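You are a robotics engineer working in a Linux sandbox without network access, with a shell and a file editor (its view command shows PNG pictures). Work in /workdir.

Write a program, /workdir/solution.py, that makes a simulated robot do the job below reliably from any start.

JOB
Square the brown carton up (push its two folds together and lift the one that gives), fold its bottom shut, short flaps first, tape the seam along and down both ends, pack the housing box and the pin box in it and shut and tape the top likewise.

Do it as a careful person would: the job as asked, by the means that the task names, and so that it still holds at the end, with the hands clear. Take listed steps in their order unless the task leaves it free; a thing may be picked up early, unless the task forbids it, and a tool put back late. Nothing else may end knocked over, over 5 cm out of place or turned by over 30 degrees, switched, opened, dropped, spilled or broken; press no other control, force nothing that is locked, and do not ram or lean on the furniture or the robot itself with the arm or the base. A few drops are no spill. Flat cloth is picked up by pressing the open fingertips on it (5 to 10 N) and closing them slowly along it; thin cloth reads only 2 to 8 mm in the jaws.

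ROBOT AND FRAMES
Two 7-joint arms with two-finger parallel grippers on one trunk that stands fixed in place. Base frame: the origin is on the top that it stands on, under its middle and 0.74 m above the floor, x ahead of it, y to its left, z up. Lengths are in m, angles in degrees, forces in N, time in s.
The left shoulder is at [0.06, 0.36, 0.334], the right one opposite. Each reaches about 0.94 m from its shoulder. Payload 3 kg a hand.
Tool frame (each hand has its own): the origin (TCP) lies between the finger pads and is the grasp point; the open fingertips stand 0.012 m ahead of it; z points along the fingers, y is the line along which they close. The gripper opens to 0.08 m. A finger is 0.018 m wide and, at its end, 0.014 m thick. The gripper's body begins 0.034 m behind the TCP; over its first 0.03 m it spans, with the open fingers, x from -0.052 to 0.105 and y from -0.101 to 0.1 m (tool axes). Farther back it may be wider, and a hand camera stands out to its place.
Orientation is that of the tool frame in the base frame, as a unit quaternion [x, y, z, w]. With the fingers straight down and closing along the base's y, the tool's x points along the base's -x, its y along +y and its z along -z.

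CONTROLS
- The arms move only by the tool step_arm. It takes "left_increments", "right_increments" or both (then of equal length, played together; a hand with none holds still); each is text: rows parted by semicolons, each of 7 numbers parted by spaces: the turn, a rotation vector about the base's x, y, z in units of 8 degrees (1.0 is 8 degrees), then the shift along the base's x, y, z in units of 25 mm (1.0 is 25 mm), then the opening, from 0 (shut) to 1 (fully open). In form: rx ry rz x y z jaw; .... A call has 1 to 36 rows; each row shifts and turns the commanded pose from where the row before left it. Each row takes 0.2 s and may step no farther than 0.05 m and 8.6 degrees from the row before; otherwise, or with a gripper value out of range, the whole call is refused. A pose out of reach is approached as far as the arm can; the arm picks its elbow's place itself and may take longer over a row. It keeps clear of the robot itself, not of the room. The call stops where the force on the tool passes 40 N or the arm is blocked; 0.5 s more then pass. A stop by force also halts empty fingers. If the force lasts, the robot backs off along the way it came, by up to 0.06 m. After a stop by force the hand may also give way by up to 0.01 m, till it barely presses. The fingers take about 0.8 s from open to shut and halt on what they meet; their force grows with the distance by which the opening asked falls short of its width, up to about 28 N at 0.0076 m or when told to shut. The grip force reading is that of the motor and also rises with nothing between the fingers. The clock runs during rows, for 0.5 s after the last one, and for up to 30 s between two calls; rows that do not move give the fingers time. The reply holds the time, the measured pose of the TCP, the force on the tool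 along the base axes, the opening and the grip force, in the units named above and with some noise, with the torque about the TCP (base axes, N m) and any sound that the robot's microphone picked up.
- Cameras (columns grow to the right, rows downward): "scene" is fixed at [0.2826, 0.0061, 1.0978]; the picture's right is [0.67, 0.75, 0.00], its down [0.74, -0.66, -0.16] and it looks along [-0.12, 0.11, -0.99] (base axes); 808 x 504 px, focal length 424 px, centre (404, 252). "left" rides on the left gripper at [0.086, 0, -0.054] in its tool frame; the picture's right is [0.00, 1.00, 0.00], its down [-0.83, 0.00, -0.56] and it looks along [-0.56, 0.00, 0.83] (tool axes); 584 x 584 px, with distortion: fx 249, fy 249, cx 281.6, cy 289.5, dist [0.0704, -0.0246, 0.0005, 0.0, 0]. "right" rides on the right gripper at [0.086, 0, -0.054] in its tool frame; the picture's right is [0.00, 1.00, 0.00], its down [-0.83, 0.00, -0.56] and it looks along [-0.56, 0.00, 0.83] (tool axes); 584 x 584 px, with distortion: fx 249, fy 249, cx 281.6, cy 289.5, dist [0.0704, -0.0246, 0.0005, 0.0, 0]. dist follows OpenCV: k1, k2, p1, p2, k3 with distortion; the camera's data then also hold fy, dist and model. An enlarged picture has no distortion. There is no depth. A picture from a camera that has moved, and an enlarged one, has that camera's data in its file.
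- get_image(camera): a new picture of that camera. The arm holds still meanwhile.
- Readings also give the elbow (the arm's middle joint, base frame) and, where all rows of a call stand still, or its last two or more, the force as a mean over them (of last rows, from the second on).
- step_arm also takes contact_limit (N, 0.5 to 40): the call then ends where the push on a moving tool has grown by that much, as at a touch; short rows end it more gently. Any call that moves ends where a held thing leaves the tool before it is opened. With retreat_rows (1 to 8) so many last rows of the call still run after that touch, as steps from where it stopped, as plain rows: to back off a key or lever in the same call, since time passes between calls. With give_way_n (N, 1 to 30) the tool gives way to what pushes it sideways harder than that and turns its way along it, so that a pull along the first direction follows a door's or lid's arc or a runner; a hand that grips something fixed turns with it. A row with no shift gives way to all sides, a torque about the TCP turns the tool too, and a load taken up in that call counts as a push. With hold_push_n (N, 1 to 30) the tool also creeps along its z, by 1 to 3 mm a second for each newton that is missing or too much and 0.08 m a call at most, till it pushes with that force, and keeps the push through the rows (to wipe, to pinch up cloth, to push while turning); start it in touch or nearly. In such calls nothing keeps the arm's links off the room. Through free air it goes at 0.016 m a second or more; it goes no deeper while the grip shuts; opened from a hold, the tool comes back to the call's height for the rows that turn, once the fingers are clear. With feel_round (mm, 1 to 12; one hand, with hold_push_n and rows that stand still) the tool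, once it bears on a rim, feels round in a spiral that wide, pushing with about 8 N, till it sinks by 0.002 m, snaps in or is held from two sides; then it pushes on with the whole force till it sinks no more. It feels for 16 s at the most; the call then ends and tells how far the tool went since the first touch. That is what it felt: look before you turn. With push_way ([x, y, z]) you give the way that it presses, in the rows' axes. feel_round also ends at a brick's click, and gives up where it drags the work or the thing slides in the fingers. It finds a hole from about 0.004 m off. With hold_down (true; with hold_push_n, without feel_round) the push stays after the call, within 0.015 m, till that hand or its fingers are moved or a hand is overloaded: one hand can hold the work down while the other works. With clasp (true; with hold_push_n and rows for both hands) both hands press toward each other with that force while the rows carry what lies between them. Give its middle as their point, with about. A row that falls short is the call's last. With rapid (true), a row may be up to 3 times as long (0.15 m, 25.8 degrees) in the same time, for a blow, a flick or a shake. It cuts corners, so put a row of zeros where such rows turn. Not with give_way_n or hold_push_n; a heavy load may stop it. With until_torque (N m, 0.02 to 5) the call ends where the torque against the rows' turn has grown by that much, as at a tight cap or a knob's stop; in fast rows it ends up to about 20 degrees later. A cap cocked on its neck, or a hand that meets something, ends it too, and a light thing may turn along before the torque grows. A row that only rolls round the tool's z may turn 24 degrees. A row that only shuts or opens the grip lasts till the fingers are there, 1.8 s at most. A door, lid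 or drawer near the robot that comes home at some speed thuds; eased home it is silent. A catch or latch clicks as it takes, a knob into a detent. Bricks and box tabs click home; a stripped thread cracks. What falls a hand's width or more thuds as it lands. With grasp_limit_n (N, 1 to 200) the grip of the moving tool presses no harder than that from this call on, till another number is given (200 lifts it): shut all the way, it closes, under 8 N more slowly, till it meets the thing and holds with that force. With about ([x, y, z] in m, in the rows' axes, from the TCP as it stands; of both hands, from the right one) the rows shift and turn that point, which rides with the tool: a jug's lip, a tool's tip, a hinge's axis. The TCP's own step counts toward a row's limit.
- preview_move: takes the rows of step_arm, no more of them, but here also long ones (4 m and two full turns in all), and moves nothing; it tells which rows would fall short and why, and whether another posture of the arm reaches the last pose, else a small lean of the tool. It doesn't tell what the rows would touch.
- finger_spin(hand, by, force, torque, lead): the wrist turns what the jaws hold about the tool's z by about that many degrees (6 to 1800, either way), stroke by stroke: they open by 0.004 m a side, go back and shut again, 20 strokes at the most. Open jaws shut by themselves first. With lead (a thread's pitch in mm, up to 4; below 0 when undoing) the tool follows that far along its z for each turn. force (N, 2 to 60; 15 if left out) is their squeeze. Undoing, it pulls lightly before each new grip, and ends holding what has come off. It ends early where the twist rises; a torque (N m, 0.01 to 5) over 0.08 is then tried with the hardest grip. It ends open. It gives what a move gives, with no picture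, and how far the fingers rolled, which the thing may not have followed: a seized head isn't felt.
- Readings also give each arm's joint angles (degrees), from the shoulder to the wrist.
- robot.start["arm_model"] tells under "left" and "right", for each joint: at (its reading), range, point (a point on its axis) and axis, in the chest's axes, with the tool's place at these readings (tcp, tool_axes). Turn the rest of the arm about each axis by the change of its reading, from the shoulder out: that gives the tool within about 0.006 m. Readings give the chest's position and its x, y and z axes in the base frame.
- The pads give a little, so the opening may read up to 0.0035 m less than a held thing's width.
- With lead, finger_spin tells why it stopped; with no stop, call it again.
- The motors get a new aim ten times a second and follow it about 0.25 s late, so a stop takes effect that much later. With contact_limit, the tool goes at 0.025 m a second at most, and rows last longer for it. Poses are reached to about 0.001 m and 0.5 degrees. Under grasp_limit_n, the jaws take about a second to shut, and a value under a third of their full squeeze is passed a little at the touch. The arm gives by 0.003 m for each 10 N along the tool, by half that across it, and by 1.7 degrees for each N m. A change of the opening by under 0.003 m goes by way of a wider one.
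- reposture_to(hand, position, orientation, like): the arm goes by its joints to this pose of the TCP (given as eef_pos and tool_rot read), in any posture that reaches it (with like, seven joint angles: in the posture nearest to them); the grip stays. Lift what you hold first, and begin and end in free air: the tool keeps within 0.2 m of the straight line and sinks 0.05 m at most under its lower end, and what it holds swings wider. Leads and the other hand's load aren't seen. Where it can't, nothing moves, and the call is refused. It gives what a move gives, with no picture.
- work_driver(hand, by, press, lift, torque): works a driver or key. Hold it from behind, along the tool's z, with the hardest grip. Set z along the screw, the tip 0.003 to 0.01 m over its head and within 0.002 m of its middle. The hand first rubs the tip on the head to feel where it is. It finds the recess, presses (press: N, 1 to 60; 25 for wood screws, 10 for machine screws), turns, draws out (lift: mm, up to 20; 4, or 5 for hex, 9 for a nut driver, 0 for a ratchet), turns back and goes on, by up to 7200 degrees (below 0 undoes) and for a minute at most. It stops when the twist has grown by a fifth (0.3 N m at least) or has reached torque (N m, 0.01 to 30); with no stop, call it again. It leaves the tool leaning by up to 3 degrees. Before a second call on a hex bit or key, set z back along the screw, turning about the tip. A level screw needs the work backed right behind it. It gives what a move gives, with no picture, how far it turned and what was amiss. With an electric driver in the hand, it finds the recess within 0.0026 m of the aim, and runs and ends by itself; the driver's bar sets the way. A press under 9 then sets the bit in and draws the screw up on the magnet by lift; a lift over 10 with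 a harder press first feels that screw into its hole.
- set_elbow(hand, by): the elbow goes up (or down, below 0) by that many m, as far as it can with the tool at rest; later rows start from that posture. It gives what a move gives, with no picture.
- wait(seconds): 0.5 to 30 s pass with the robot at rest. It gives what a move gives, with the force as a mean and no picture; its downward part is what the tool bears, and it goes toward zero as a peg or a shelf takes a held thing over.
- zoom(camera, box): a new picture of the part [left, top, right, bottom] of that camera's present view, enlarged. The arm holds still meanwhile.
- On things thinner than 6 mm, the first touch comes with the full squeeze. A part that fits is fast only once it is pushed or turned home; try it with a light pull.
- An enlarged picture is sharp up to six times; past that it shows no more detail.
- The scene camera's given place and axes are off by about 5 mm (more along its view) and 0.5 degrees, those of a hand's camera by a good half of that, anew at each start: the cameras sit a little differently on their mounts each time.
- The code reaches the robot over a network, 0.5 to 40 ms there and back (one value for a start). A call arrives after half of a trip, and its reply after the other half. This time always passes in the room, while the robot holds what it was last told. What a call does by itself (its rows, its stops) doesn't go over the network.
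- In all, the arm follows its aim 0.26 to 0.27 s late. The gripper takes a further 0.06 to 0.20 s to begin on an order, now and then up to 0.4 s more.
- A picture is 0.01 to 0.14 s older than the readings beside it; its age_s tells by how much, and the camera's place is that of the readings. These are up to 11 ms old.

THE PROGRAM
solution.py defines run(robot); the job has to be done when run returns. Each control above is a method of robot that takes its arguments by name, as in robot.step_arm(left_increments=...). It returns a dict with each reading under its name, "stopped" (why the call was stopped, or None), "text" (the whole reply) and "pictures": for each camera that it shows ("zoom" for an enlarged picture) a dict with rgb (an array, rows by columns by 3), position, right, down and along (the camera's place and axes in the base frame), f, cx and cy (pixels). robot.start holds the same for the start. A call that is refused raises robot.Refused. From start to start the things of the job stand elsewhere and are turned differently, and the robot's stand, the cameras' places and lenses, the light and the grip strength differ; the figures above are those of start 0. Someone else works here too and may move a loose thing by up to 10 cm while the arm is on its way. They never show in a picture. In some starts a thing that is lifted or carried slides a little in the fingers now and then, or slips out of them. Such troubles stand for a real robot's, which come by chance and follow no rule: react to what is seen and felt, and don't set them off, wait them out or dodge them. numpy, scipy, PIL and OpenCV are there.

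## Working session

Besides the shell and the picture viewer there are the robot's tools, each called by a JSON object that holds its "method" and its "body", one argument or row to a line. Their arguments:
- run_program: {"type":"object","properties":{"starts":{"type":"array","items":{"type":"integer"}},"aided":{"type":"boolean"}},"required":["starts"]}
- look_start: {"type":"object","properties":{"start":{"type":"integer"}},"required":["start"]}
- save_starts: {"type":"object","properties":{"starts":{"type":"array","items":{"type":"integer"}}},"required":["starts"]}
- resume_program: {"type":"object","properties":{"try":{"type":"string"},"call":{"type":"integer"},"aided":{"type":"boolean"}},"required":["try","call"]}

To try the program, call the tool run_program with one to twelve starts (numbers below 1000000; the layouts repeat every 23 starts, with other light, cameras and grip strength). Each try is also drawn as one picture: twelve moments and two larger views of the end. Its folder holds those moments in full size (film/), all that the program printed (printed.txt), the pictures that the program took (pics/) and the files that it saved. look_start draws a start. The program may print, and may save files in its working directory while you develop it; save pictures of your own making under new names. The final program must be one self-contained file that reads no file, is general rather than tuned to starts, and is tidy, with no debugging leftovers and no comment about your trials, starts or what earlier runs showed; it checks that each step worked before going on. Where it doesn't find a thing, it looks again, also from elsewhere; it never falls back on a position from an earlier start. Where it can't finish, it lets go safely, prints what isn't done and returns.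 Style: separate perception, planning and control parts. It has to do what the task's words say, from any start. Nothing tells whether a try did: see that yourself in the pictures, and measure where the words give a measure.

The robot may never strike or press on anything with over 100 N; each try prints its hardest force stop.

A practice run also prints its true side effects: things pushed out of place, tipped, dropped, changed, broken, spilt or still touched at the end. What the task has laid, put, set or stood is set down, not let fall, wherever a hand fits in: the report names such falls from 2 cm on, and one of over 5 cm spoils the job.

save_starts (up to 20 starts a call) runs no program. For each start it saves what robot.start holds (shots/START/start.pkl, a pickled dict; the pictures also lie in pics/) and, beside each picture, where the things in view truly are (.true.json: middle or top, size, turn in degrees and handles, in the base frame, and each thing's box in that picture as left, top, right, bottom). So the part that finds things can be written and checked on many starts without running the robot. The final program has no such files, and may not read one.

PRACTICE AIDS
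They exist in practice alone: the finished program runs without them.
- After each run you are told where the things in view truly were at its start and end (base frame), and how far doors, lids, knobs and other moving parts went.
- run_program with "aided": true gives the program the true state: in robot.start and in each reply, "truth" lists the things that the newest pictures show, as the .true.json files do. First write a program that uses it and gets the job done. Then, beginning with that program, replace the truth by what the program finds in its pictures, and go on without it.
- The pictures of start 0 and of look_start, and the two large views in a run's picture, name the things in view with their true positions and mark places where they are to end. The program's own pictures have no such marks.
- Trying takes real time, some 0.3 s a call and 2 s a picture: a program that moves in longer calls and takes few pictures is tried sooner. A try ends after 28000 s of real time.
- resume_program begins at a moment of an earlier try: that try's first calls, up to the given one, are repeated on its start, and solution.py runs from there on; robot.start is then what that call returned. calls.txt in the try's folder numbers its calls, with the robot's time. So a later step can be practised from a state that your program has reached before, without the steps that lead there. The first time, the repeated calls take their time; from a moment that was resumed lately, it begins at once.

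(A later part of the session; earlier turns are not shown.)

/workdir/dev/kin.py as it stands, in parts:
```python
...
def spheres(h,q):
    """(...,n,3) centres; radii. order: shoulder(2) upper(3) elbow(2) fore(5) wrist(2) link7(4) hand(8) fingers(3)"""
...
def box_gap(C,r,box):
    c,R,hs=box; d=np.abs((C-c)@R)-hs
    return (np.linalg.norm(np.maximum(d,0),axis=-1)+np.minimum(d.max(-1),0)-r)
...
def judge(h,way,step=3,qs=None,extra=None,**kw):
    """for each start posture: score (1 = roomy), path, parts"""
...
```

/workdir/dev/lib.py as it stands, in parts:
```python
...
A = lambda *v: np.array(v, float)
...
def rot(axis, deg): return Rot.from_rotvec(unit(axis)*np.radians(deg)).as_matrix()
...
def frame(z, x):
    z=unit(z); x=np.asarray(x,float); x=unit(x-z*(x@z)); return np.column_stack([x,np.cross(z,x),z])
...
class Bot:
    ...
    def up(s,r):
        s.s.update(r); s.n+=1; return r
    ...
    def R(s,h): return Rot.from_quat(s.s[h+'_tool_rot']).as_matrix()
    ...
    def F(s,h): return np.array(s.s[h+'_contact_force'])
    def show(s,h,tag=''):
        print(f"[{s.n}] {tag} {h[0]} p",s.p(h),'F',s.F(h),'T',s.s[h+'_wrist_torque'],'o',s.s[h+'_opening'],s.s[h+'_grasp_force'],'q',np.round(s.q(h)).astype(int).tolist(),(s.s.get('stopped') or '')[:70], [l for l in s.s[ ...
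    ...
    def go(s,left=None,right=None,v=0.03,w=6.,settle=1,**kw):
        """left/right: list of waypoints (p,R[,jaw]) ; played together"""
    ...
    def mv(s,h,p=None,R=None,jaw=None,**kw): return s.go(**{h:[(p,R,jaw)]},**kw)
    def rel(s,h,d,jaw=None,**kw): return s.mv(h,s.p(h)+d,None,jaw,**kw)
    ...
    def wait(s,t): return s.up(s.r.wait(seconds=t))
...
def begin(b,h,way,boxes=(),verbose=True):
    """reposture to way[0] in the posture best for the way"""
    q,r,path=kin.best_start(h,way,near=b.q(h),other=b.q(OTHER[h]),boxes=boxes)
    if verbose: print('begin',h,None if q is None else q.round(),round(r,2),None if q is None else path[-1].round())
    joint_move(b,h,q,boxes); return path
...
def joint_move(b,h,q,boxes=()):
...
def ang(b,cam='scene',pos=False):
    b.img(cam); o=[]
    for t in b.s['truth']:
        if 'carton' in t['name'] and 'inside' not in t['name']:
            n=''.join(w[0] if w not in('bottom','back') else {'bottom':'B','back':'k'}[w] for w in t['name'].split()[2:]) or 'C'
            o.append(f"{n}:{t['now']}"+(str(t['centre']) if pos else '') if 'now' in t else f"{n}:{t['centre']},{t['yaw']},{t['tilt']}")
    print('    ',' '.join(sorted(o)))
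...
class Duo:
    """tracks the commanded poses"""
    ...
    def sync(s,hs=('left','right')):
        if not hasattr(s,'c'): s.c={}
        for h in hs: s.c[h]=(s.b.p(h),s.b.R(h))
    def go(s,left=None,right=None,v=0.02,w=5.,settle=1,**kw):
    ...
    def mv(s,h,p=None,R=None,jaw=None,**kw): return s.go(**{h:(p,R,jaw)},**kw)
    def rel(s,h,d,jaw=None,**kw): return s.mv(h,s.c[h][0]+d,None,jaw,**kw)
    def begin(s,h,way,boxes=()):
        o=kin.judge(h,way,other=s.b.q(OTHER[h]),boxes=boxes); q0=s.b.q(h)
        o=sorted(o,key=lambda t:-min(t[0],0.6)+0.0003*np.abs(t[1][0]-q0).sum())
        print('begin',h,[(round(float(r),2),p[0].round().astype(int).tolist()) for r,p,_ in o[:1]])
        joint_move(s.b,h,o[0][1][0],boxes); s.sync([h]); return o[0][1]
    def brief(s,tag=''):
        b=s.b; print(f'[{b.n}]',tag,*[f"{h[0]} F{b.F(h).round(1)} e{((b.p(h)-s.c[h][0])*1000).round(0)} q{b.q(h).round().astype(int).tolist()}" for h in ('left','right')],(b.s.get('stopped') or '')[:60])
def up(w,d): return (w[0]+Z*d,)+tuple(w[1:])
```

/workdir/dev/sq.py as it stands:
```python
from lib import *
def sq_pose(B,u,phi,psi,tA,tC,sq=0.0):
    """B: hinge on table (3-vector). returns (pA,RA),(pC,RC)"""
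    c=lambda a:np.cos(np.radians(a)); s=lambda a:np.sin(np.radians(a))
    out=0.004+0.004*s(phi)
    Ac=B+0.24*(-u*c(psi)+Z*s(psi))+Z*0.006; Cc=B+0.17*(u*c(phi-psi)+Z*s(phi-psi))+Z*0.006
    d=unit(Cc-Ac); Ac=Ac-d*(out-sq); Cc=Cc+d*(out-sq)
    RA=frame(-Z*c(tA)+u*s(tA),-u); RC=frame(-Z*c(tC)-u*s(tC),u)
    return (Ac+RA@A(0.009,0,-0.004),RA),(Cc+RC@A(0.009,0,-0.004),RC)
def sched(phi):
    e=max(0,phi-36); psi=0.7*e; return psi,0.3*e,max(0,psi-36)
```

```bash
cd /workdir; grep -n "" runs/021_start0/calls.txt | sed -n 28,40p; cat >> dev/sq.py <<'E'
co=lambda a:np.cos(np.radians(a)); si=lambda a:np.sin(np.radians(a))
def handC(Ah,u,f,sq,tx=25,to=12,o=0.08,dz=0):
    """outer pad against fold C. Ah: hinge A on the table"""
    v=np.cross(u,Z); v=v if v[0]>0 else -v
    Rb=frame(-Z,-v); R=rot(np.cross(Z,u),to)@rot(np.cross(Z,v),tx)@Rb
    sg=np.sign(R[:,1]@u)
    C=Ah+u*(0.24+0.17*co(f)+0.004*si(f)-sq)+Z*(0.004+0.17*si(f)+dz)
    return C-R@A(0,sg*o/2,0.0095),R
def inner_tip(p,R,u,o=0.08): return p+R@A(0,-np.sign(R[:,1]@u)*(o/2+0.004),0.012)
def handA(Ah,u,f,sq):
    z=0.014+0.03*np.clip((f-55)/30,0,1); back=max(0.009,0.052+0.004/si(f)-(z+0.034-0.004)*co(f)/si(f)) if f>30 else 0.009
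    return Ah-u*(back-sq)+Z*z,frame(-Z,-u)
def walls(Ah,u,f):
    v=np.cross(u,Z); d=u*co(f)+Z*si(f); Rd=np.column_stack([d,v,np.cross(d,v)]); Ru=np.column_stack([u,v,np.cross(u,v)])
    return [(Ah+d*0.085,Rd,A(0.085,0.135,0.004)),(Ah+d*0.17+u*0.12+Z*0.004,Ru,A(0.12,0.135,0.004))]
E
cat > dev/t.py <<'E'
import sys; sys.path.insert(0,'/workdir/dev')
from sq import *
np.set_printoptions(precision=3)
for x,yA in ((0.2,-0.205),(0.2,-0.23),(0.24,-0.205)):
  Ah=A(x,yA,0)
  def ex(S):
      C,r=kin.spheres('right',S[:,-1]); return np.min([kin.box_gap(C[:,:15],r[:15],bx).min(-1) for f in (50,70,90) for bx in walls(Ah,Y,f)],axis=0)/0.02
  print(x,yA,'A',kin.say(kin.judge('right',[up(handA(Ah,Y,0,-0.02),0.04),handA(Ah,Y,0,-0.02)]+[handA(Ah,Y,f,0) for f in range(0,91,10)],extra=ex)))
  for tx,to in ((25,12),(30,12),(35,12),(40,12)):
    W=[handC(Ah,Y,f,0,tx,to) for f in range(2,131,8)]; p,R=W[0]
    print('  ',tx,to,kin.say(kin.judge('left',W)),[round(float((p+R@A(*k))[2]),3) for k in ((-0.009,0.054,0.012),(-0.009,-0.04,0.012),(-0.03,0.1,-0.034),(-0.052,0.02,-0.034))])
E
python3 dev/t.py
```

```text
28:28 58.7 s reposture_to
29:29 60.6 s reposture_to
30:30 62.7 s step_arm
31:31 65.0 s step_arm
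32:32 68.8 s step_arm
33:33 68.8 s get_image
34:34 70.7 s step_arm
35:35 72.0 s reposture_to
36:36 73.3 s reposture_to
37:37 74.8 s step_arm
38:38 77.2 s step_arm
39:39 78.5 s step_arm
40:40 80.2 s step_arm
0.2 -0.205 A 0.41 [0.4 0.6 0.8 1.2 2.1] [52, 10, -21, 163, -152, -8, 93] -> [32, 11, -10, 166, -153, -4, 86]
   25 12 0.15 [0.2 1.6 1.1 0.6] [-9, 16, 51, 170, 49, 17, -9] -> [3, 20, 63, 139, 18, 33, 47] [0.001, 0.021, 0.024, 0.031]
   30 12 0.25 [0.2 2.  3.1 1.4] [0, 15, 40, 167, 47, 26, -9] -> [13, 17, 52, 137, 29, 40, 37] [0.001, 0.02, 0.02, 0.026]
   35 12 0.48 [0.5 0.5 5.2 1.4] [-67, 72, 60, 161, -71, 57, 69] -> [-20, 75, 81, 132, -49, 55, 90] [-0.0, 0.02, 0.015, 0.02]
   40 12 0.58 [0.6 1.7 1.1 1. ] [-79, -31, 124, 158, 70, 66, -27] -> [-59, -32, 116, 128, 69, 80, 11] [-0.001, 0.019, 0.011, 0.014]
0.2 -0.23 A 0.12 [0.2 0.1 0.7 1.2 2. ] [42, 9, -16, 165, -157, -7, 93] -> [23, 10, -6, 167, -160, -3, 87]
   25 12 0.27 [0.3 2.1 2.6 1.4] [3, 16, 45, 167, 54, 19, -9] -> [14, 20, 53, 135, 21, 35, 46] [0.001, 0.021, 0.024, 0.031]
   30 12 0.44 [0.4 0.4 4.4 1.4] [-59, 66, 60, 161, -73, 47, 75] -> [-14, 68, 79, 130, -48, 50, 92] [0.001, 0.02, 0.02, 0.026]
   35 12 0.64 [0.6 0.9 5.7 1.5] [-67, 83, 61, 158, -76, 64, 75] -> [-16, 86, 83, 127, -58, 62, 96] [-0.0, 0.02, 0.015, 0.02]
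   40 12 0.73 [0.7 1.3 5.6 1.5] [-61, 76, 60, 156, -65, 59, 69] -> [-15, 79, 80, 126, -46, 57, 88] [-0.001, 0.019, 0.011, 0.014]
0.24 -0.205 A 0.66 [0.7 1.3 1.  1.3 2.4] [49, 13, -24, 158, -151, -11, 87] -> [34, 14, -16, 160, -150, -8, 79]
   25 12 0.44 [0.4 0.5 4.  1.4] [-62, 58, 61, 162, -70, 42, 69] -> [-19, 58, 78, 133, -43, 46, 86] [0.001, 0.021, 0.024, 0.031]
   30 12 0.64 [0.6 0.9 5.3 1.5] [-68, 73, 63, 158, -73, 57, 69] -> [-21, 73, 81, 130, -52, 56, 90] [0.001, 0.02, 0.02, 0.026]
   35 12 0.74 [0.7 1.4 5.4 1.5] [-64, 68, 62, 156, -63, 55, 63] -> [-20, 69, 79, 129, -41, 54, 82] [-0.0, 0.02, 0.015, 0.02]
   40 12 0.92 [0.9 1.7 5.7 1.5] [-66, 76, 63, 153, -62, 64, 63] -> [-20, 78, 80, 126, -44, 61, 83] [-0.001, 0.019, 0.011, 0.014]
```

```bash
cd /workdir; cat > solution.py <<'E'
import sys; sys.path.insert(0,'/workdir/dev')
from sq import *
def run(robot):
    b=Bot(robot); d=Duo(b)
    u=A(co(85),si(85),0); Ah=A(0.25,-0.09,0)-0.12*u; TX=32
    def ex(S):
      C,r=kin.spheres('right',S[:,-1]); return np.min([kin.box_gap(C[:,:15],r[:15],bx).min(-1) for f in (50,70,90) for bx in walls(Ah,u,f)],axis=0)/0.02
    wa=[up(handA(Ah,u,0,-0.02),0.04),handA(Ah,u,0,-0.02)]+[handA(Ah,u,f,0) for f in range(0,91,10)]
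    o=kin.judge('right',wa,extra=ex); print(kin.say(o)); joint_move(b,'right',o[0][1][0]); d.sync()
    c0=handC(Ah,u,2,-0.02,TX); d.begin('left',[up(c0,0.04),c0]+[handC(Ah,u,f,0,TX) for f in range(2,131,8)])
    d.go(c0,wa[1]); d.brief('ready')
    for f,s in ((2,0.006),(2,0.013),(5,0.013),(10,0.012),(20,0.007),(30,0.004),(40,0.002),(50,0.001),(60,0.001),(70,0),(80,0),(90,0)):
        d.go(handC(Ah,u,f,s,TX),handA(Ah,u,f,s),v=0.005,settle=3); d.brief(f)
        if f in(10,40,60,80,90): ang(b)
E
```

```text
(no output)
```

{"method": "resume_program", "body": {
  "try": "021_start0",
  "call": 34,
  "aided": true
}}

```text
start 0: the program ran to its end; ended at 114 s after 27 calls; force stops 3, the hardest at 48 N; side effects: none; picture: runs/023_start0/film.png
truly, at the start (base frame, m): housing box middle [0.196, -0.172, 0.015], turned -57.0 degrees; brown carton inside top [0.16, 0.165, 0.089], turned 90.0 degrees; pin box middle [0.043, -0.122, 0.02], turned -80.0 degrees; brown carton back bottom flap middle [0.209, 0.335, 0.012], turned to 0.0 degrees (shut 90.0, open 0.0)
truly, at the end (base frame, m): brown carton middle [0.251, -0.083, 0.002], turned 85.0 degrees; housing box middle [0.15, 0.78, 0.015], turned 0.0 degrees; pin box middle [0.03, -0.178, 0.02], turned -116.0 degrees; brown carton left wall middle [0.248, -0.118, 0.009], turned to 2.0 degrees (shut 90.0, open 0.0); brown carton left bottom flap middle [0.337, -0.126, 0.008], turned to 0.4 degrees (shut 90.0, open 0.0); brown carton left top flap middle [0.158, -0.11, 0.008], turned to 0.3 degrees (shut 90.0, open 0.0); brown carton back wall middle [0.267, 0.086, 0.012], turned to 178.0 degrees (shut 90.0, open 0.0); brown carton front bottom flap middle [0.344, -0.092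, 0.002], turned to -0.0 degrees (shut 90.0, open 0.0); brown carton front top flap middle [0.158, -0.074, 0.002], turned to 0.0 degrees (shut 90.0, open 0.0); brown carton back bottom flap middle [0.36, 0.078, 0.012], turned to 0.1 degrees (shut 90.0, open 0.0); brown carton back top flap middle [0.173, 0.095, 0.012], turned to 0.1 degrees (shut 90.0, open 0.0); brown carton right wall middle [0.27, 0.121, 0.005], turned to 2.0 degrees (shut 90.0, open 0.0); brown carton right bottom flap middle [0.36, 0.113, 0.005], turned to -0.0 degrees (shut 90.0, open 0.0)
truly, parts that move: brown carton back bottom flap turns from 90 (shut) to 0 (open) degrees: 0 at the start, 0 to 0.1 on the way, 0.1 at the end; brown carton left wall turns from 90 (shut) to 0 (open) degrees: 2 at the start, 2 to 2 on the way, 2 at the end; brown carton left bottom flap turns from 90 (shut) to 0 (open) degrees: 0.3 at the start, 0.3 to 0.4 on the way, 0.4 at the end; brown carton front bottom flap turns from 90 (shut) to 0 (open) degrees: 0 at the start, 0 to 0 on the way, -0 at the end; brown carton left top flap turns from 90 (shut) to 0 (open) degrees: 0.1 at the start, 0.1 to 0.3 on the way, 0.3 at the end; brown carton front top flap turns from 90 (shut) to 0 (open) degrees: 0 at the start, 0 to 0 on the way, 0 at the end; brown carton back wall turns from 90 (shut) to 0 (open) degrees: 178 at the start, 178 to 178 on the way, 178 at the end; brown carton back top flap turns from 90 (shut) to 0 (open) degrees: 0 at the start, 0 to 0.1 on the way, 0.1 at the end
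] e[-1.  1.  0.] q[25, 20, -4, 158, -143, -2, 79] 
[11] 2 l F[ 2.4 21.   2.2] e[0. 7. 0.] q[73, 21, -35, 153, 52, 49, -19] r F[ -0.5 -20.6   2.7] e[-2. -5. -0.] q[34, 21, -9, 157, -137, -4, 79] 
[12] 2 l F[-0.8  2.6  0.7] e[0. 0. 0.] q[74, 22, -35, 153, 52, 49, -18] r F[ 0.6 -3.4  0. ] e[0. 0. 0.] q[37, 21, -11, 157, -136, -4, 78] stopped in row 3 (right hand): the force on the tool passed 
[13] 5 l F[-0.8  4.1  0.7] e[0. 0. 0.] q[73, 20, -36, 153, 50, 49, -17] r F[-0.3 -3.8  0.8] e[0. 0. 0.] q[35, 21, -10, 157, -136, -4, 77] stopped in row 5 (right hand): the force on the tool passed 
[14] 10 l F[-0.1  0.8  0.3] e[0. 0. 0.] q[74, 16, -37, 154, 47, 49, -14] r F[-0.6  0.   0. ] e[0. 0. 0.] q[35, 21, -10, 157, -135, -4, 76] stopped in row 6 (left hand): the force on the tool passed i
     C:[0.251, -0.088, 0.002],84.0,0 fBf:-0.0 ftf:0.0 kBf:0.1 ktf:0.1 kw:178.0 lBf:0.4 ltf:0.3 lw:2.0 rBf:-0.0 rw:2.0
[16] 20 l F[ 0.6 -0.1 -0.2] e[0. 2. 1.] q[75, 8, -39, 156, 40, 50, -8] r F[-0.4 -0.1 -0.4] e[-0.  0.  1.] q[32, 21, -7, 157, -136, -4, 76] 
[17] 30 l F[-0.7 -0.9 -1. ] e[0. 2. 1.] q[75, 2, -40, 156, 34, 52, -1] r F[-0.4 -1.   0.1] e[0. 0. 0.] q[31, 20, -6, 157, -136, -3, 76] 
[18] 40 l F[-0.1  0.1 -1.3] e[1. 1. 1.] q[75, -3, -39, 156, 30, 54, 5] r F[ 0.4 -0.1  0.4] e[-0. -0.  0.] q[30, 20, -6, 157, -137, -3, 76] 
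     C:[0.251, -0.083, 0.002],85.0,0 fBf:-0.0 ftf:0.0 kBf:0.1 ktf:0.1 kw:178.0 lBf:0.4 ltf:0.3 lw:2.0 rBf:-0.0 rw:2.0
[20] 50 l F[ 0.5 -0.8  0.6] e[0. 1. 0.] q[75, -6, -37, 154, 28, 56, 10] r F[-0.3  0.   0.5] e[ 0. -0.  0.] q[25, 20, -4, 158, -139, -2, 76] 
[21] 60 l F[-0.5  0.   0. ] e[ 0. -0.  1.] q[76, -6, -35, 152, 29, 57, 13] r F[-0.6  0.1  0.2] e[ 0.  1. -0.] q[25, 19, -5, 159, -140, -3, 75] 
     C:[0.251, -0.083, 0.002],85.0,0 fBf:-0.0 ftf:0.0 kBf:0.1 ktf:0.1 kw:178.0 lBf:0.4 ltf:0.3 lw:2.0 rBf:-0.0 rw:2.0
[23] 70 l F[-0.1  0.  -0.9] e[0. 1. 1.] q[77, -6, -33, 149, 30, 59, 16] r F[0.4 0.4 0. ] e[-0.  1.  0.] q[28, 16, -9, 161, -139, -4, 73] 
[24] 80 l F[ 0.7 -0.2 -0.2] e[1. 1. 0.] q[78, -3, -31, 146, 32, 60, 17] r F[-0.3  0.2  0.9] e[0. 0. 1.] q[32, 14, -16, 162, -140, -6, 72] 
     C:[0.251, -0.083, 0.002],85.0,0 fBf:-0.0 ftf:0.0 kBf:0.1 ktf:0.1 kw:178.0 lBf:0.4 ltf:0.3 lw:2.0 rBf:-0.0 rw:2.0
[26] 90 l F[-0.4 -0.9 -0.7] e[1. 1. 0.] q[80, 0, -30, 142, 35, 60, 18] r F[ 0.1 -0.1 -0.5] e[0. 1. 0.] q[32, 12, -18, 163, -142, -6, 71] 
     C:[0.251, -0.083, 0.002],85.0,0 fBf:-0.0 ftf:0.0 kBf:0.1 ktf:0.1 kw:178.0 lBf:0.4 ltf:0.3 lw:2.0 rBf:-0.0 rw:2.0
```

```bash
cd /workdir; sed -i 's/for f,s in ((2,0.006).*/for f,s in ((2,0.0065),(5,0.0065),(10,0.006),(20,0.004),(30,0.002),(40,0.001),(50,0.001),(60,0.001),(70,0),(80,0),(90,0)):/' solution.py
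```

```text
(no output)
```

{"method": "resume_program", "body": {
  "try": "021_start0",
  "call": 34,
  "aided": true
}}

```text
start 0: the program ran to its end; ended at 113 s after 26 calls; force stops 1, the hardest at 42 N; side effects: none; picture: runs/024_start0/film.png
truly, at the start (base frame, m): housing box middle [0.196, -0.172, 0.015], turned -57.0 degrees; brown carton inside top [0.16, 0.165, 0.089], turned 90.0 degrees; pin box middle [0.043, -0.122, 0.02], turned -80.0 degrees; brown carton back bottom flap middle [0.209, 0.335, 0.012], turned to 0.0 degrees (shut 90.0, open 0.0)
truly, at the end (base frame, m): brown carton middle [0.25, -0.096, 0.002], turned 84.0 degrees; housing box middle [0.15, 0.78, 0.015], turned 0.0 degrees; pin box middle [0.03, -0.178, 0.02], turned -116.0 degrees; brown carton left wall middle [0.246, -0.131, 0.009], turned to 2.0 degrees (shut 90.0, open 0.0); brown carton left bottom flap middle [0.336, -0.14, 0.008], turned to 0.5 degrees (shut 90.0, open 0.0); brown carton left top flap middle [0.157, -0.122, 0.008], turned to 0.4 degrees (shut 90.0, open 0.0); brown carton back wall middle [0.267, 0.073, 0.012], turned to 178.0 degrees (shut 90.0, open 0.0); brown carton front bottom flap middle [0.343, -0.105, 0.002], turned to -0.2 degrees (shut 90.0, open 0.0); brown carton front top flap middle [0.156, -0.086, 0.002], turned to -0.0 degrees (shut 90.0, open 0.0); brown carton back bottom flap middle [0.36, 0.064, 0.011], turned to 0.3 degrees (shut 90.0, open 0.0); brown carton right wall middle [0.27, 0.108, 0.005], turned to 2.0 degrees (shut 90.0, open 0.0); brown carton back top flap middle [0.173, 0.083, 0.011], turned to 0.4 degrees (shut 90.0, open 0.0); brown carton right bottom flap middle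 [0.36, 0.099, 0.004], turned to -0.4 degrees (shut 90.0, open 0.0); brown carton right top flap middle [0.181, 0.117, 0.005], turned to -0.0 degrees (shut 90.0, open 0.0)
truly, parts that move: brown carton back bottom flap turns from 90 (shut) to 0 (open) degrees: 0 at the start, 0 to 0.3 on the way, 0.3 at the end; brown carton left wall turns from 90 (shut) to 0 (open) degrees: 2 at the start, 2 to 2 on the way, 2 at the end; brown carton left bottom flap turns from 90 (shut) to 0 (open) degrees: 0.4 at the start, 0.3 to 0.5 on the way, 0.5 at the end; brown carton right wall turns from 90 (shut) to 0 (open) degrees: 2 at the start, 2 to 2 on the way, 2 at the end; brown carton right top flap turns from 90 (shut) to 0 (open) degrees: -0 at the start, -0 to -0 on the way, -0 at the end; brown carton front bottom flap turns from 90 (shut) to 0 (open) degrees: -0 at the start, -0.2 to -0 on the way, -0.2 at the end; brown carton back wall turns from 90 (shut) to 0 (open) degrees: 178 at the start, 178 to 178 on the way, 178 at the end; brown carton right bottom flap turns from 90 (shut) to 0 (open) degrees: -0 at the start, -0.4 to -0 on the way, -0.4 at the end
, -147, -7, 78]
begin left [(0.07, [79, 11, -46, 157, 42, 50, -15])]
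[10] ready l F[-0.9  0.4  0.7] e[-1. -1. -0.] q[72, 21, -37, 154, 53, 49, -24] r F[ 0.  -0.1  0.2] e[-0.  0. -0.] q[24, 20, -4, 158, -142, -2, 78] 
[11] 2 l F[ 0.6 22.3  0.1] e[-0.  6.  0.] q[73, 21, -35, 153, 53, 49, -20] r F[ -0.8 -22.2   2.8] e[-1. -6. -2.] q[33, 21, -8, 157, -136, -4, 77] 
[12] 5 l F[ 1.7 22.3 -0.7] e[-1.  7. -1.] q[74, 19, -36, 154, 51, 49, -18] r F[ -1.5 -22.9   2.5] e[-1. -6. -2.] q[33, 21, -8, 157, -136, -4, 77] 
[13] 10 l F[ 1.9 23.2  0.3] e[-1.  7. -1.] q[74, 16, -38, 155, 47, 49, -15] r F[ -2.3 -22.9   0.5] e[-1. -6. -2.] q[33, 21, -8, 157, -136, -3, 77] 
     C:[0.249, -0.09, 0.008],85.0,3 fBf:-0.0 ftf:0.0 kBf:0.0 ktf:0.0 kw:178.0 lBf:0.4 ltf:0.3 lw:2.0 rBf:-0.0 rtf:-0.0 rw:2.0
[15] 20 l F[ 1.9 24.4  2.5] e[-0.  7. -1.] q[76, 8, -40, 156, 39, 50, -8] r F[ -0.9 -23.9  -0.1] e[-0. -6. -2.] q[32, 21, -8, 157, -137, -3, 77] 
[16] 30 l F[ 3.  29.6  5.5] e[1. 9. 1.] q[76, 1, -41, 157, 31, 52, 0] r F[ -2.2 -27.7   0.1] e[-1. -7. -1.] q[31, 21, -7, 157, -137, -3, 77] 
[17] 40 l F[-0.4  0.6  0.5] e[0. 0. 0.] q[75, -1, -40, 157, 29, 53, 4] r F[-0.1  0.2  0.5] e[0. 0. 0.] q[31, 21, -8, 158, -137, -3, 76] stopped in row 4 (left hand): the force on the tool passed i
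     C:[0.25, -0.096, 0.002],84.0,0 fBf:-0.2 ftf:-0.0 kBf:0.3 ktf:0.4 kw:178.0 lBf:0.5 ltf:0.4 lw:2.0 rBf:-0.4 rtf:-0.0 rw:2.0
[19] 50 l F[ 0.3 -0.5 -0.2] e[-1.  1. -0.] q[76, -6, -38, 154, 28, 55, 10] r F[ 0.1 -0.2 -0.3] e[ 0. -0.  0.] q[28, 20, -6, 158, -139, -3, 76] 
[20] 60 l F[-0.3 -0.6 -0.2] e[ 0.  1. -0.] q[77, -6, -36, 152, 29, 57, 13] r F[ 0.4 -1.   0.1] e[ 1. -0. -2.] q[27, 19, -6, 159, -140, -3, 76] 
     C:[0.25, -0.096, 0.002],84.0,0 fBf:-0.2 ftf:-0.0 kBf:0.3 ktf:0.4 kw:178.0 lBf:0.5 ltf:0.4 lw:2.0 rBf:-0.4 rtf:-0.0 rw:2.0
[22] 70 l F[-0.2 -0.9  0.5] e[-1.  1.  0.] q[78, -6, -34, 149, 30, 58, 16] r F[ 0.  -0.2 -0.7] e[ 0.  1. -1.] q[30, 17, -11, 160, -139, -4, 74] 
[23] 80 l F[ 0.1 -0.2 -0.1] e[-0.  1.  1.] q[79, -4, -32, 146, 32, 59, 17] r F[-0.3 -0.4  0.6] e[ 0.  1. -0.] q[35, 14, -18, 162, -140, -6, 73] 
     C:[0.25, -0.096, 0.002],84.0,0 fBf:-0.2 ftf:-0.0 kBf:0.3 ktf:0.4 kw:178.0 lBf:0.5 ltf:0.4 lw:2.0 rBf:-0.4 rtf:-0.0 rw:2.0
[25] 90 l F[ 0.6  0.3 -1. ] e[ 0.  1. -0.] q[80, 0, -30, 142, 35, 60, 18] r F[ 0.2 -0.6  0.5] e[ 0.  1. -0.] q[34, 13, -20, 163, -142, -7, 72] 
     C:[0.25, -0.096, 0.002],84.0,0 fBf:-0.2 ftf:-0.0 kBf:0.3 ktf:0.4 kw:178.0 lBf:0.5 ltf:0.4 lw:2.0 rBf:-0.4 rtf:-0.0 rw:2.0
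```

```bash
cd /workdir; cat >> dev/sq.py <<'E'
def handC(Ah,u,f,sq,tx=30,to=0,dv=-0.02,dz=0):
    """back of the shut fingers against fold C"""
    v=np.cross(u,Z); v=v if v[0]>0 else -v
    R=rot(np.cross(Z,u),to)@rot(np.cross(Z,v),tx)@frame(-Z,-v); sg=np.sign(R[:,1]@u)
    C=Ah+v*dv+u*(0.24+0.17*co(f)+0.004*si(f)-sq)+Z*(0.006+0.17*si(f)+dz)
    return C-R@A(0,-sg*0.012,0.006),R
def handA(Ah,u,f,sq,tx=0,dv=0):
    v=np.cross(u,Z); v=v if v[0]>0 else -v
    z=0.014+0.012*si(tx)+0.03*np.clip((f-55)/30,0,1); back=max(0.009,0.052+0.004/si(f)-(z+0.034-0.004)*co(f)/si(f)) if f>30 else 0.009
    return Ah-u*(back-sq)+Z*z+v*dv,rot(np.cross(Z,v),tx)@frame(-Z,-u)
E
cat > dev/t.py <<'E'
import sys; sys.path.insert(0,'/workdir/dev')
from sq import *
np.set_printoptions(precision=3)
for x,yA in ((0.2,-0.205),(0.2,-0.22),(0.2,-0.235)):
  Ah=A(x,yA,0)
  def ex(S):
      C,r=kin.spheres('right',S[:,-1]); return np.min([kin.box_gap(C[:,:15],r[:15],bx).min(-1) for f in (50,70,90) for bx in walls(Ah,Y,f)],axis=0)/0.02
  for tx,dv in ((0,0.02),(8,0.02),(15,0.02)):
    print(x,yA,'A',tx,kin.say(kin.judge('right',[up(handA(Ah,Y,0,-0.02,tx,dv),0.04),handA(Ah,Y,0,-0.02,tx,dv)]+[handA(Ah,Y,f,0,tx,dv) for f in range(0,91,10)],extra=ex)))
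  for tx,dv in ((30,0),(33,0),(33,0.02)):
    W=[handC(Ah,Y,2,-0.02,tx,0,dv)]+[handC(Ah,Y,f,0,tx,0,dv) for f in range(2,131,8)]; p,R=W[0]
    print('  ',tx,dv,kin.say(kin.judge('left',W)),[round(float((p+R@A(*k))[2]),3) for k in ((-0.009,0.0,0.012),(-0.03,0.1,-0.034),(-0.052,0.02,-0.034))])
E
python3 dev/t.py
```

```text
0.2 -0.205 A 0 0.52 [0.5 0.9 0.8 1.2 2.4] [51, 12, -24, 161, -149, -9, 87] -> [33, 12, -14, 164, -149, -6, 78]
0.2 -0.205 A 8 0.74 [0.7 1.1 1.5 1.4 2.4] [47, 17, -24, 157, -147, -18, 81] -> [37, 17, -21, 159, -145, -15, 72]
0.2 -0.205 A 15 0.43 [0.4 1.4 2.7 1.5 1.2] [37, 21, -14, 152, -153, -24, 87] -> [31, 22, -14, 153, -153, -22, 81]
   30 0 0.33 [0.3 0.3 3.4 1.4] [122, 47, -67, 165, 80, 69, -27] -> [140, 48, -81, 133, 70, 86, 15] [0.002, 0.032, 0.021]
   33 0 0.41 [0.4 0.5 3.3 1.4] [118, 46, -66, 164, 76, 70, -27] -> [137, 46, -80, 132, 69, 88, 15] [0.002, 0.029, 0.017]
   33 0.02 0.54 [0.5 0.7 3.4 1.4] [112, 45, -65, 161, 73, 68, -27] -> [132, 45, -78, 130, 67, 87, 14] [0.002, 0.029, 0.017]
0.2 -0.22 A 0 0.49 [0.5 0.6 0.9 1.2 2.4] [45, 11, -21, 162, -152, -9, 87] -> [27, 12, -11, 164, -153, -5, 79]
0.2 -0.22 A 8 0.72 [0.7 0.8 1.6 1.4 2.4] [42, 16, -21, 158, -150, -17, 81] -> [32, 17, -19, 160, -149, -14, 72]
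0.2 -0.22 A 15 0.43 [0.4 1.1 2.5 1.5 1.6] [38, 20, -19, 153, -151, -24, 81] -> [32, 22, -19, 155, -151, -22, 75]
   30 0 0.32 [0.3 1.7 1.8 1.3] [-68, -32, 119, 165, 71, 54, -21] -> [-47, -34, 108, 132, 61, 75, 21] [0.002, 0.032, 0.021]
   33 0 0.44 [0.5 0.4 5.5 1.4] [-74, 72, 62, 163, -76, 69, 75] -> [-20, 76, 82, 132, -51, 67, 99] [0.002, 0.029, 0.017]
   33 0.02 0.65 [0.7 0.9 5.8 1.5] [-77, 80, 64, 160, -78, 78, 75] -> [-22, 84, 84, 129, -56, 74, 100] [0.002, 0.029, 0.017]
0.2 -0.235 A 0 0.41 [0.4 0.4 0.8 1.2 2.7] [41, 10, -22, 164, -151, -8, 81] -> [21, 11, -10, 165, -153, -4, 73]
0.2 -0.235 A 8 0.60 [0.6 0.6 1.4 1.4 2.8] [41, 15, -25, 159, -148, -17, 75] -> [31, 17, -23, 161, -147, -14, 65]
0.2 -0.235 A 15 0.48 [0.5 0.9 2.6 1.5 1.6] [34, 20, -18, 154, -154, -23, 81] -> [28, 21, -18, 155, -154, -21, 75]
   30 0 0.45 [0.4 1.  2.8 1.4] [-60, -39, 116, 163, 76, 62, -21] -> [-46, -41, 106, 129, 66, 80, 20] [0.002, 0.032, 0.021]
   33 0 0.52 [0.5 1.1 2.8 1.4] [-64, -39, 117, 162, 73, 64, -21] -> [-49, -40, 108, 128, 65, 82, 20] [0.002, 0.029, 0.017]
   33 0.02 0.68 [0.7 1.  5.9 1.5] [-69, 71, 63, 159, -73, 68, 75] -> [-18, 75, 81, 128, -48, 67, 96] [0.002, 0.029, 0.017]
```

```bash
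cd /workdir; cat >> dev/sq.py <<'E'
def handC(Ah,u,f,sq,tx=33,dv=0.01,dz=0,yw=80):
    """shut fingers against fold C, swinging round as it rises"""
    v=np.cross(u,Z); v=v if v[0]>0 else -v
    a=yw*np.clip((f-15)/65,0,1); w=v*co(a)-u*si(a)     # towards the wrist
    R=frame(-w*si(tx)-Z*co(tx),-w)
    C=Ah+v*dv+u*(0.24+0.17*co(f)+0.004*si(f)-sq)+Z*(0.006+0.17*si(f)+dz)
    tip=C-R@A(0,0,0.004)
    side=0.012*co(a)+0.009/co(tx)*si(a)
    return tip+u*side,R
E
cat > solution.py <<'E'
import sys; sys.path.insert(0,'/workdir/dev')
from sq import *
def run(robot):
    b=Bot(robot); d=Duo(b)
    u=A(co(85),si(85),0); Ah=A(0.25,-0.09,0)-0.12*u
    def ex(S):
      C,r=kin.spheres('right',S[:,-1]); return np.min([kin.box_gap(C[:,:15],r[:15],bx).min(-1) for f in (50,70,90) for bx in walls(Ah,u,f)],axis=0)/0.02
    wa=[up(handA(Ah,u,0,-0.02),0.04),handA(Ah,u,0,-0.02)]+[handA(Ah,u,f,0) for f in range(0,91,10)]
    o=kin.judge('right',wa,extra=ex); print(kin.say(o)); joint_move(b,'right',o[0][1][0]); d.sync()
    c0=handC(Ah,u,2,-0.02); d.begin('left',[up(c0,0.04),c0]+[handC(Ah,u,f,0) for f in range(2,131,8)])
    d.go(c0+(0,),wa[1]+(0.75,),settle=4); d.brief('ready')
    s=0.002
    for i in range(8):
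        d.go(handC(Ah,u,2,s),handA(Ah,u,2,s),v=0.005,settle=3); F=b.F('left')@u
        if F>21: break
        s+=min(0.003,max(0.0005,(24-F)/5000))
    print(s,F)
    for f,k in ((5,0),(10,0.0005),(20,0.002),(30,0.004),(40,0.005),(50,0.005),(60,0.005),(70,0.005),(80,0.005),(90,0.005)):
        d.go(handC(Ah,u,f,s-k),handA(Ah,u,f,s-k),v=0.005,settle=3); d.brief(f)
        if f in(10,40,60,80,90): ang(b)
        if abs(b.F('left')@u)>20 and f>=20: return
E
```

```text
(no output)
```

{"method": "resume_program", "body": {
  "try": "021_start0",
  "call": 34,
  "aided": true
}}

```text
start 0: the program ran to its end; ended at 117 s after 28 calls; force stops 0; side effects: dp carton right is still touched; dp carton back is still touched; dp carton left is still touched; picture: runs/025_start0/film.png
truly, at the start (base frame, m): housing box middle [0.196, -0.172, 0.015], turned -57.0 degrees; brown carton inside top [0.16, 0.165, 0.089], turned 90.0 degrees; pin box middle [0.043, -0.122, 0.02], turned -80.0 degrees; brown carton back bottom flap middle [0.209, 0.335, 0.012], turned to 0.0 degrees (shut 90.0, open 0.0)
truly, at the end (base frame, m): brown carton middle [0.241, -0.097, 0.004], turned 87.0 degrees; housing box middle [0.15, 0.78, 0.015], turned 0.0 degrees; pin box middle [0.03, -0.178, 0.02], turned -116.0 degrees; brown carton left wall middle [0.235, -0.212, 0.094], turned to 86.8 degrees (shut 90.0, open 0.0); brown carton right wall middle [0.246, 0.032, 0.088], turned to 86.8 degrees (shut 90.0, open 0.0); brown carton left bottom flap middle [0.325, -0.216, 0.094], turned to 0.4 degrees (shut 90.0, open 0.0); brown carton right bottom flap middle [0.336, 0.028, 0.088], turned to -0.0 degrees (shut 90.0, open 0.0); brown carton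 left top flap middle [0.146, -0.208, 0.094], turned to 0.3 degrees (shut 90.0, open 0.0); brown carton back wall middle [0.241, -0.084, 0.178], turned to 93.2 degrees (shut 90.0, open 0.0); brown carton back bottom flap middle [0.335, -0.088, 0.178], turned to 0.0 degrees (shut 90.0, open 0.0); brown carton right top flap middle [0.156, 0.035, 0.088], turned to -0.0 degrees (shut 90.0, open 0.0); brown carton back top flap middle [0.147, -0.079, 0.178], turned to 0.0 degrees (shut 90.0, open 0.0); brown carton front bottom flap middle [0.334, -0.101, 0.004], turned to -0.0 degrees (shut 90.0, open 0.0); brown carton front top flap middle [0.147, -0.093, 0.004], turned to 0.0 degrees (shut 90.0, open 0.0)
truly, parts that move: brown carton back bottom flap turns from 90 (shut) to 0 (open) degrees: 0 at the start, 0 to 0 on the way, 0 at the end; brown carton left wall turns from 90 (shut) to 0 (open) degrees: 2 at the start, 2 to 86.8 on the way, 86.8 at the end; brown carton left bottom flap turns from 90 (shut) to 0 (open) degrees: 0.4 at the start, 0.4 to 0.4 on the way, 0.4 at the end; brown carton right wall turns from 90 (shut) to 0 (open) degrees: 2 at the start, 2 to 86.8 on the way, 86.8 at the end; brown carton right top flap turns from 90 (shut) to 0 (open) degrees: -0 at the start, -0 to -0 on the way, -0 at the end; brown carton front bottom flap turns from 90 (shut) to 0 (open) degrees: -0 at the start, -0 to -0 on the way, -0 at the end; brown carton back wall turns from 90 (shut) to 0 (open) degrees: 178 at the start, 93.2 to 178 on the way, 93.2 at the end; brown carton right bottom flap turns from 90 (shut) to 0 (open) degrees: -0 at the start, -0 to -0 on the way, -0 at the end
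0.60 [0.6 1.2 0.9 1.2 2.5] [50, 13, -26, 159, -148, -11, 87] -> [32, 13, -17, 162, -147, -7, 78]
begin left [(-0.38, [69, 13, -41, 157, 27, 48, -3])]
[9] ready l F[-0.6 -0.3  0. ] e[-0.  1.  0.] q[64, 22, -33, 154, 37, 45, -10] r F[-0.3 -0.5 -0.3] e[-2.  0. -0.] q[19, 20, -1, 160, -136, 0, 69] 
0.006960694961419307 23.8227362801555
[14] 5 l F[ 3.1 23.6  1.3] e[-1.  8. -0.] q[66, 20, -32, 154, 35, 46, -6] r F[ -1.8 -26.    3.7] e[-1. -6. -2.] q[28, 20, -5, 159, -129, -2, 66] 
[15] 10 l F[ 1.4 19.9  1.6] e[-1.  8. -1.] q[68, 18, -36, 155, 33, 48, -4] r F[ -1.6 -21.   -0.2] e[-1. -5. -1.] q[27, 20, -5, 159, -129, -2, 66] 
     C:[0.249, -0.089, 0.002],85.0,0 fBf:-0.0 ftf:0.0 kBf:0.0 ktf:0.0 kw:170.6 lBf:0.4 ltf:0.3 lw:9.5 rBf:-0.0 rtf:-0.0 rw:9.5
[17] 20 l F[ 2.7 18.2  4.6] e[0. 5. 0.] q[71, 11, -39, 155, 23, 51, 0] r F[ -2.  -16.9  -0.7] e[-0. -4. -1.] q[27, 20, -5, 159, -129, -2, 66] 
[18] 30 l F[1.2 8.3 2.1] e[0. 3. 1.] q[73, 5, -39, 155, 11, 55, 2] r F[-0.8 -7.3 -1. ] e[ 0. -2. -1.] q[26, 20, -4, 159, -130, -2, 67] 
[19] 40 l F[1.4 7.7 2.8] e[-0.  2.  1.] q[75, 1, -36, 153, 2, 59, 1] r F[-0.7 -8.3 -0.9] e[ 0. -1. -1.] q[27, 20, -5, 159, -129, -2, 66] 
     C:[0.247, -0.088, 0.002],86.0,0 fBf:-0.0 ftf:0.0 kBf:0.0 ktf:0.0 kw:139.9 lBf:0.4 ltf:0.3 lw:40.1 rBf:-0.0 rtf:-0.0 rw:40.1
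[21] 50 l F[-0.1  2.2  0.5] e[1. 0. 1.] q[77, -1, -33, 150, -3, 64, -2] r F[-1.5 -2.9 -2.4] e[-0. -0. -1.] q[23, 20, -3, 160, -132, -1, 67] 
[22] 60 l F[0.8 3.  0.6] e[ 1.  1. -0.] q[79, -1, -30, 148, -7, 66, -6] r F[-0.2 -2.3 -1. ] e[ 0. -0. -1.] q[22, 18, -4, 161, -133, -1, 66] 
     C:[0.243, -0.105, 0.007],86.0,2 fBf:-0.0 ftf:0.0 kBf:0.0 ktf:0.0 kw:129.7 lBf:0.4 ltf:0.3 lw:50.3 rBf:-0.0 rtf:-0.0 rw:50.3
[24] 70 l F[1.1 6.4 1.1] e[ 1.  2. -1.] q[81, -1, -27, 145, -11, 68, -11] r F[ 0.5 -6.3  2.2] e[ 1. -0.  1.] q[23, 16, -7, 162, -133, -3, 64] 
[25] 80 l F[1.3 5.6 3.5] e[ 1.  2. -0.] q[83, 0, -24, 142, -14, 69, -17] r F[-0.9 -7.8 -1.5] e[ 1. -0.  0.] q[30, 13, -16, 164, -131, -5, 60] 
     C:[0.241, -0.098, 0.002],87.0,0 fBf:-0.0 ftf:0.0 kBf:0.0 ktf:0.0 kw:104.9 lBf:0.4 ltf:0.3 lw:75.1 rBf:-0.0 rtf:-0.0 rw:75.1
[27] 90 l F[ 1.9  7.7 12.3] e[2. 2. 3.] q[84, 4, -22, 137, -12, 71, -17] r F[ -1.2 -11.   -0.8] e[ 1. -1.  2.] q[31, 11, -20, 165, -132, -6, 58] 
     C:[0.241, -0.097, 0.004],87.0,1 fBf:-0.0 ftf:0.0 kBf:0.0 ktf:0.0 kw:93.2 lBf:0.4 ltf:0.3 lw:86.8 rBf:-0.0 rtf:-0.0 rw:86.8
```

```bash
cd /workdir; tail -3 runs/025_start0/calls.txt; python3 -c "
import cv2
im=cv2.imread('runs/025_start0/film.png'); print(im.shape); h=im.shape[0]
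cv2.imwrite('view/a.png',cv2.resize(im[int(h*0.55):],None,fx=0.75,fy=0.75,interpolation=cv2.INTER_AREA))"
```

```text
60 114.6 s get_image
61 116.9 s step_arm
62 116.9 s get_image
(1000, 1280, 3)
```

View /workdir/view/a.png

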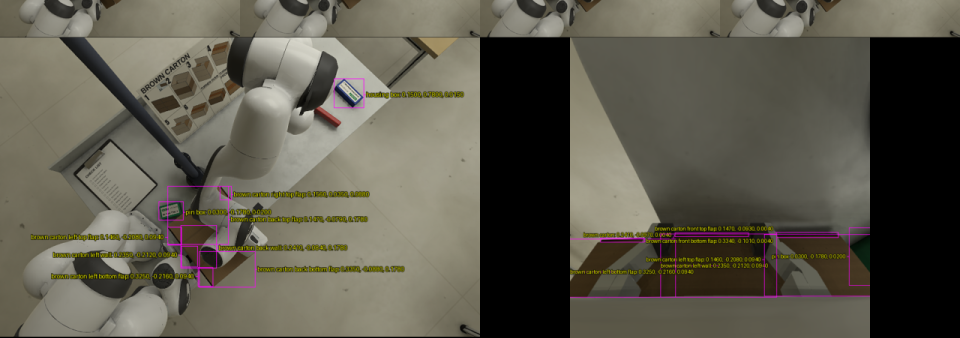

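```bash
cd /workdir; cat > solution.py <<'E'
import sys; sys.path.insert(0,'/workdir/dev')
from sq import *
def run(robot):
    b=Bot(robot); d=Duo(b); b.jaw['left']=0; b.jaw['right']=0.75
    u=A(co(87),si(87),0)
    b.wait(0.5); b.show('left')
    d.go(right=[(d.c['right'][0]-u*0.02,None),(d.c['right'][0]-u*0.02+X*0.2+Z*0.03,None)],v=0.01); d.brief('A away'); ang(b)
    p0=d.c['left'][0]; arc=lambda f:0.17*(u*co(f)+Z*si(f))
    for f in (95,105,115,125,130,120,110,100,95,90):
        d.mv('left',p0+arc(f)-arc(87),v=0.005,settle=3); print(f,b.F('left'),b.s['left_wrist_torque'])
        if f in(105,130,100,90): ang(b)
    d.rel('left',Z*0.04+u*0.02,v=0.005); ang(b); b.wait(10); ang(b); b.wait(30); ang(b)
E
```

```text
(no output)
```

{"method": "resume_program", "body": {
  "try": "025_start0",
  "call": 62,
  "aided": true
}}

```text
start 0: the program ran to its end; ended at 180 s after 23 calls; force stops 5, the hardest at 56 N; side effects: none; picture: runs/026_start0/film.png
truly, at the start (base frame, m): housing box middle [0.196, -0.172, 0.015], turned -57.0 degrees; brown carton inside top [0.16, 0.165, 0.089], turned 90.0 degrees; pin box middle [0.043, -0.122, 0.02], turned -80.0 degrees; brown carton back bottom flap middle [0.209, 0.335, 0.012], turned to 0.0 degrees (shut 90.0, open 0.0)
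truly, at the end (base frame, m): brown carton middle [0.242, -0.065, 0.002], turned 88.0 degrees; housing box middle [0.15, 0.78, 0.015], turned 0.0 degrees; pin box middle [0.03, -0.178, 0.02], turned -116.0 degrees; brown carton left wall middle [0.238, -0.187, 0.089], turned to 90.0 degrees (shut 90.0, open 0.0); brown carton left bottom flap middle [0.328, -0.189, 0.089], turned to 1.0 degrees (shut 90.0, open 0.0); brown carton back wall middle [0.242, -0.065, 0.175], turned to 90.0 degrees (shut 90.0, open 0.0); brown carton left top flap middle [0.148, -0.183, 0.089], turned to 0.2 degrees (shut 90.0, open 0.0); brown carton right wall middle [0.246, 0.057, 0.089], turned to 90.0 degrees (shut 90.0, open 0.0); brown carton back bottom flap middle [0.336, -0.068, 0.176], turned to -0.4 degrees (shut 90.0, open 0.0); brown carton right bottom flap middle [0.336, 0.054, 0.089], turned to -0.0 degrees (shut 90.0, open 0.0); brown carton back top flap middle [0.148, -0.062, 0.175], turned to 0.0 degrees (shut 90.0, open 0.0); brown carton right top flap middle [0.156, 0.06, 0.089], turned to -0.0 degrees (shut 90.0, open 0.0); brown carton front bottom flap middle [0.336, -0.068, 0.002], turned to -0.0 degrees (shut 90.0, open 0.0); brown carton front top flap middle [0.148, -0.062, 0.002], turned to 0.4 degrees (shut 90.0, open 0.0)
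truly, parts that move: brown carton back bottom flap turns from 90 (shut) to 0 (open) degrees: 0 at the start, -1 to 0 on the way, -0.4 at the end; brown carton left wall turns from 90 (shut) to 0 (open) degrees: 2 at the start, 2 to 135 on the way, 90 at the end; brown carton left bottom flap turns from 90 (shut) to 0 (open) degrees: 0.4 at the start, 0.3 to 1.2 on the way, 1 at the end; brown carton right wall turns from 90 (shut) to 0 (open) degrees: 2 at the start, 2 to 135 on the way, 90 at the end; brown carton right top flap turns from 90 (shut) to 0 (open) degrees: -0 at the start, -0 to -0 on the way, -0 at the end; brown carton front bottom flap turns from 90 (shut) to 0 (open) degrees: -0 at the start, -0 to -0 on the way, -0 at the end; brown carton back wall turns from 90 (shut) to 0 (open) degrees: 178 at the start, 45 to 178 on the way, 90 at the end; brown carton right bottom flap turns from 90 (shut) to 0 (open) degrees: -0 at the start, -0 to -0 on the way, -0 at the end
[1]  l p [0.2737 0.0429 0.1819] F [ 2.4  9.2 12.2] T [0.04, 0.07, -0.06] o 0.0 21.8 q [84, 4, -22, 137, -12, 71, -17]  
[2] A away l F[2.  1.8 6.9] e[-1. -2. -1.] q[84, 4, -22, 137, -12, 71, -17] r F[-0.9  0.1 -0.1] e[-199.    7.  -32.] q[26, 11, -18, 166, -134, -5, 57] 
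     C:[0.24, -0.097, 0.002],88.0,0 fBf:-0.0 ftf:0.0 kBf:0.0 ktf:0.0 kw:93.5 lBf:0.4 ltf:0.3 lw:86.5 rBf:-0.0 rtf:-0.0 rw:86.5
95 [0.3 7.  5.6] [0.04, 0.05, -0.03]
105 [0.9 2.9 0.6] [0.07, 0.01, -0.02]
     C:[0.241, -0.067, 0.011],87.0,5 fBf:-0.0 ftf:0.0 kBf:0.0 ktf:0.0 kw:69.2 lBf:1.2 ltf:0.3 lw:110.8 rBf:-0.0 rtf:-0.0 rw:110.8
115 [-1.3  5.6  5.9] [0.12, 0.1, -0.09]
125 [-1.3  8.1  8.7] [-0.34, 0.1, -0.16]
130 [0.5 5.9 6.6] [-0.26, 0.06, 0.0]
     C:[0.244, -0.051, 0.033],87.0,15 fBf:-0.0 ftf:0.4 kBf:-0.6 ktf:0.0 kw:45.0 lBf:1.0 ltf:0.3 lw:135.0 rBf:-0.0 rtf:-0.0 rw:135.0
120 [-1.   5.7  4.9] [-0.19, 0.06, -0.08]
110 [1.  3.1 0.6] [0.02, -0.02, -0.06]
100 [-0.1  0.1  3.3] [0.0, 0.06, -0.02]
     C:[0.242, -0.064, 0.014],88.0,6 fBf:-0.0 ftf:0.4 kBf:-0.4 ktf:0.0 kw:65.2 lBf:1.0 ltf:0.3 lw:114.8 rBf:-0.0 rtf:-0.0 rw:114.8
95 [-1.7 -1.5  8.6] [-0.04, 0.08, 0.01]
90 [-2.8 -1.3 12.1] [-0.07, 0.17, 0.0]
     C:[0.242, -0.065, 0.002],88.0,0 fBf:-0.0 ftf:0.4 kBf:-0.4 ktf:0.0 kw:80.7 lBf:1.0 ltf:0.2 lw:99.3 rBf:-0.0 rtf:-0.0 rw:99.3
     C:[0.242, -0.065, 0.002],88.0,0 fBf:-0.0 ftf:0.4 kBf:-0.4 ktf:0.0 kw:90.0 lBf:1.0 ltf:0.2 lw:90.0 rBf:-0.0 rtf:-0.0 rw:90.0
     C:[0.242, -0.065, 0.002],88.0,0 fBf:-0.0 ftf:0.4 kBf:-0.4 ktf:0.0 kw:90.0 lBf:1.0 ltf:0.2 lw:90.0 rBf:-0.0 rtf:-0.0 rw:90.0
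     C:[0.242, -0.065, 0.002],88.0,0 fBf:-0.0 ftf:0.4 kBf:-0.4 ktf:0.0 kw:90.0 lBf:1.0 ltf:0.2 lw:90.0 rBf:-0.0 rtf:-0.0 rw:90.0
```

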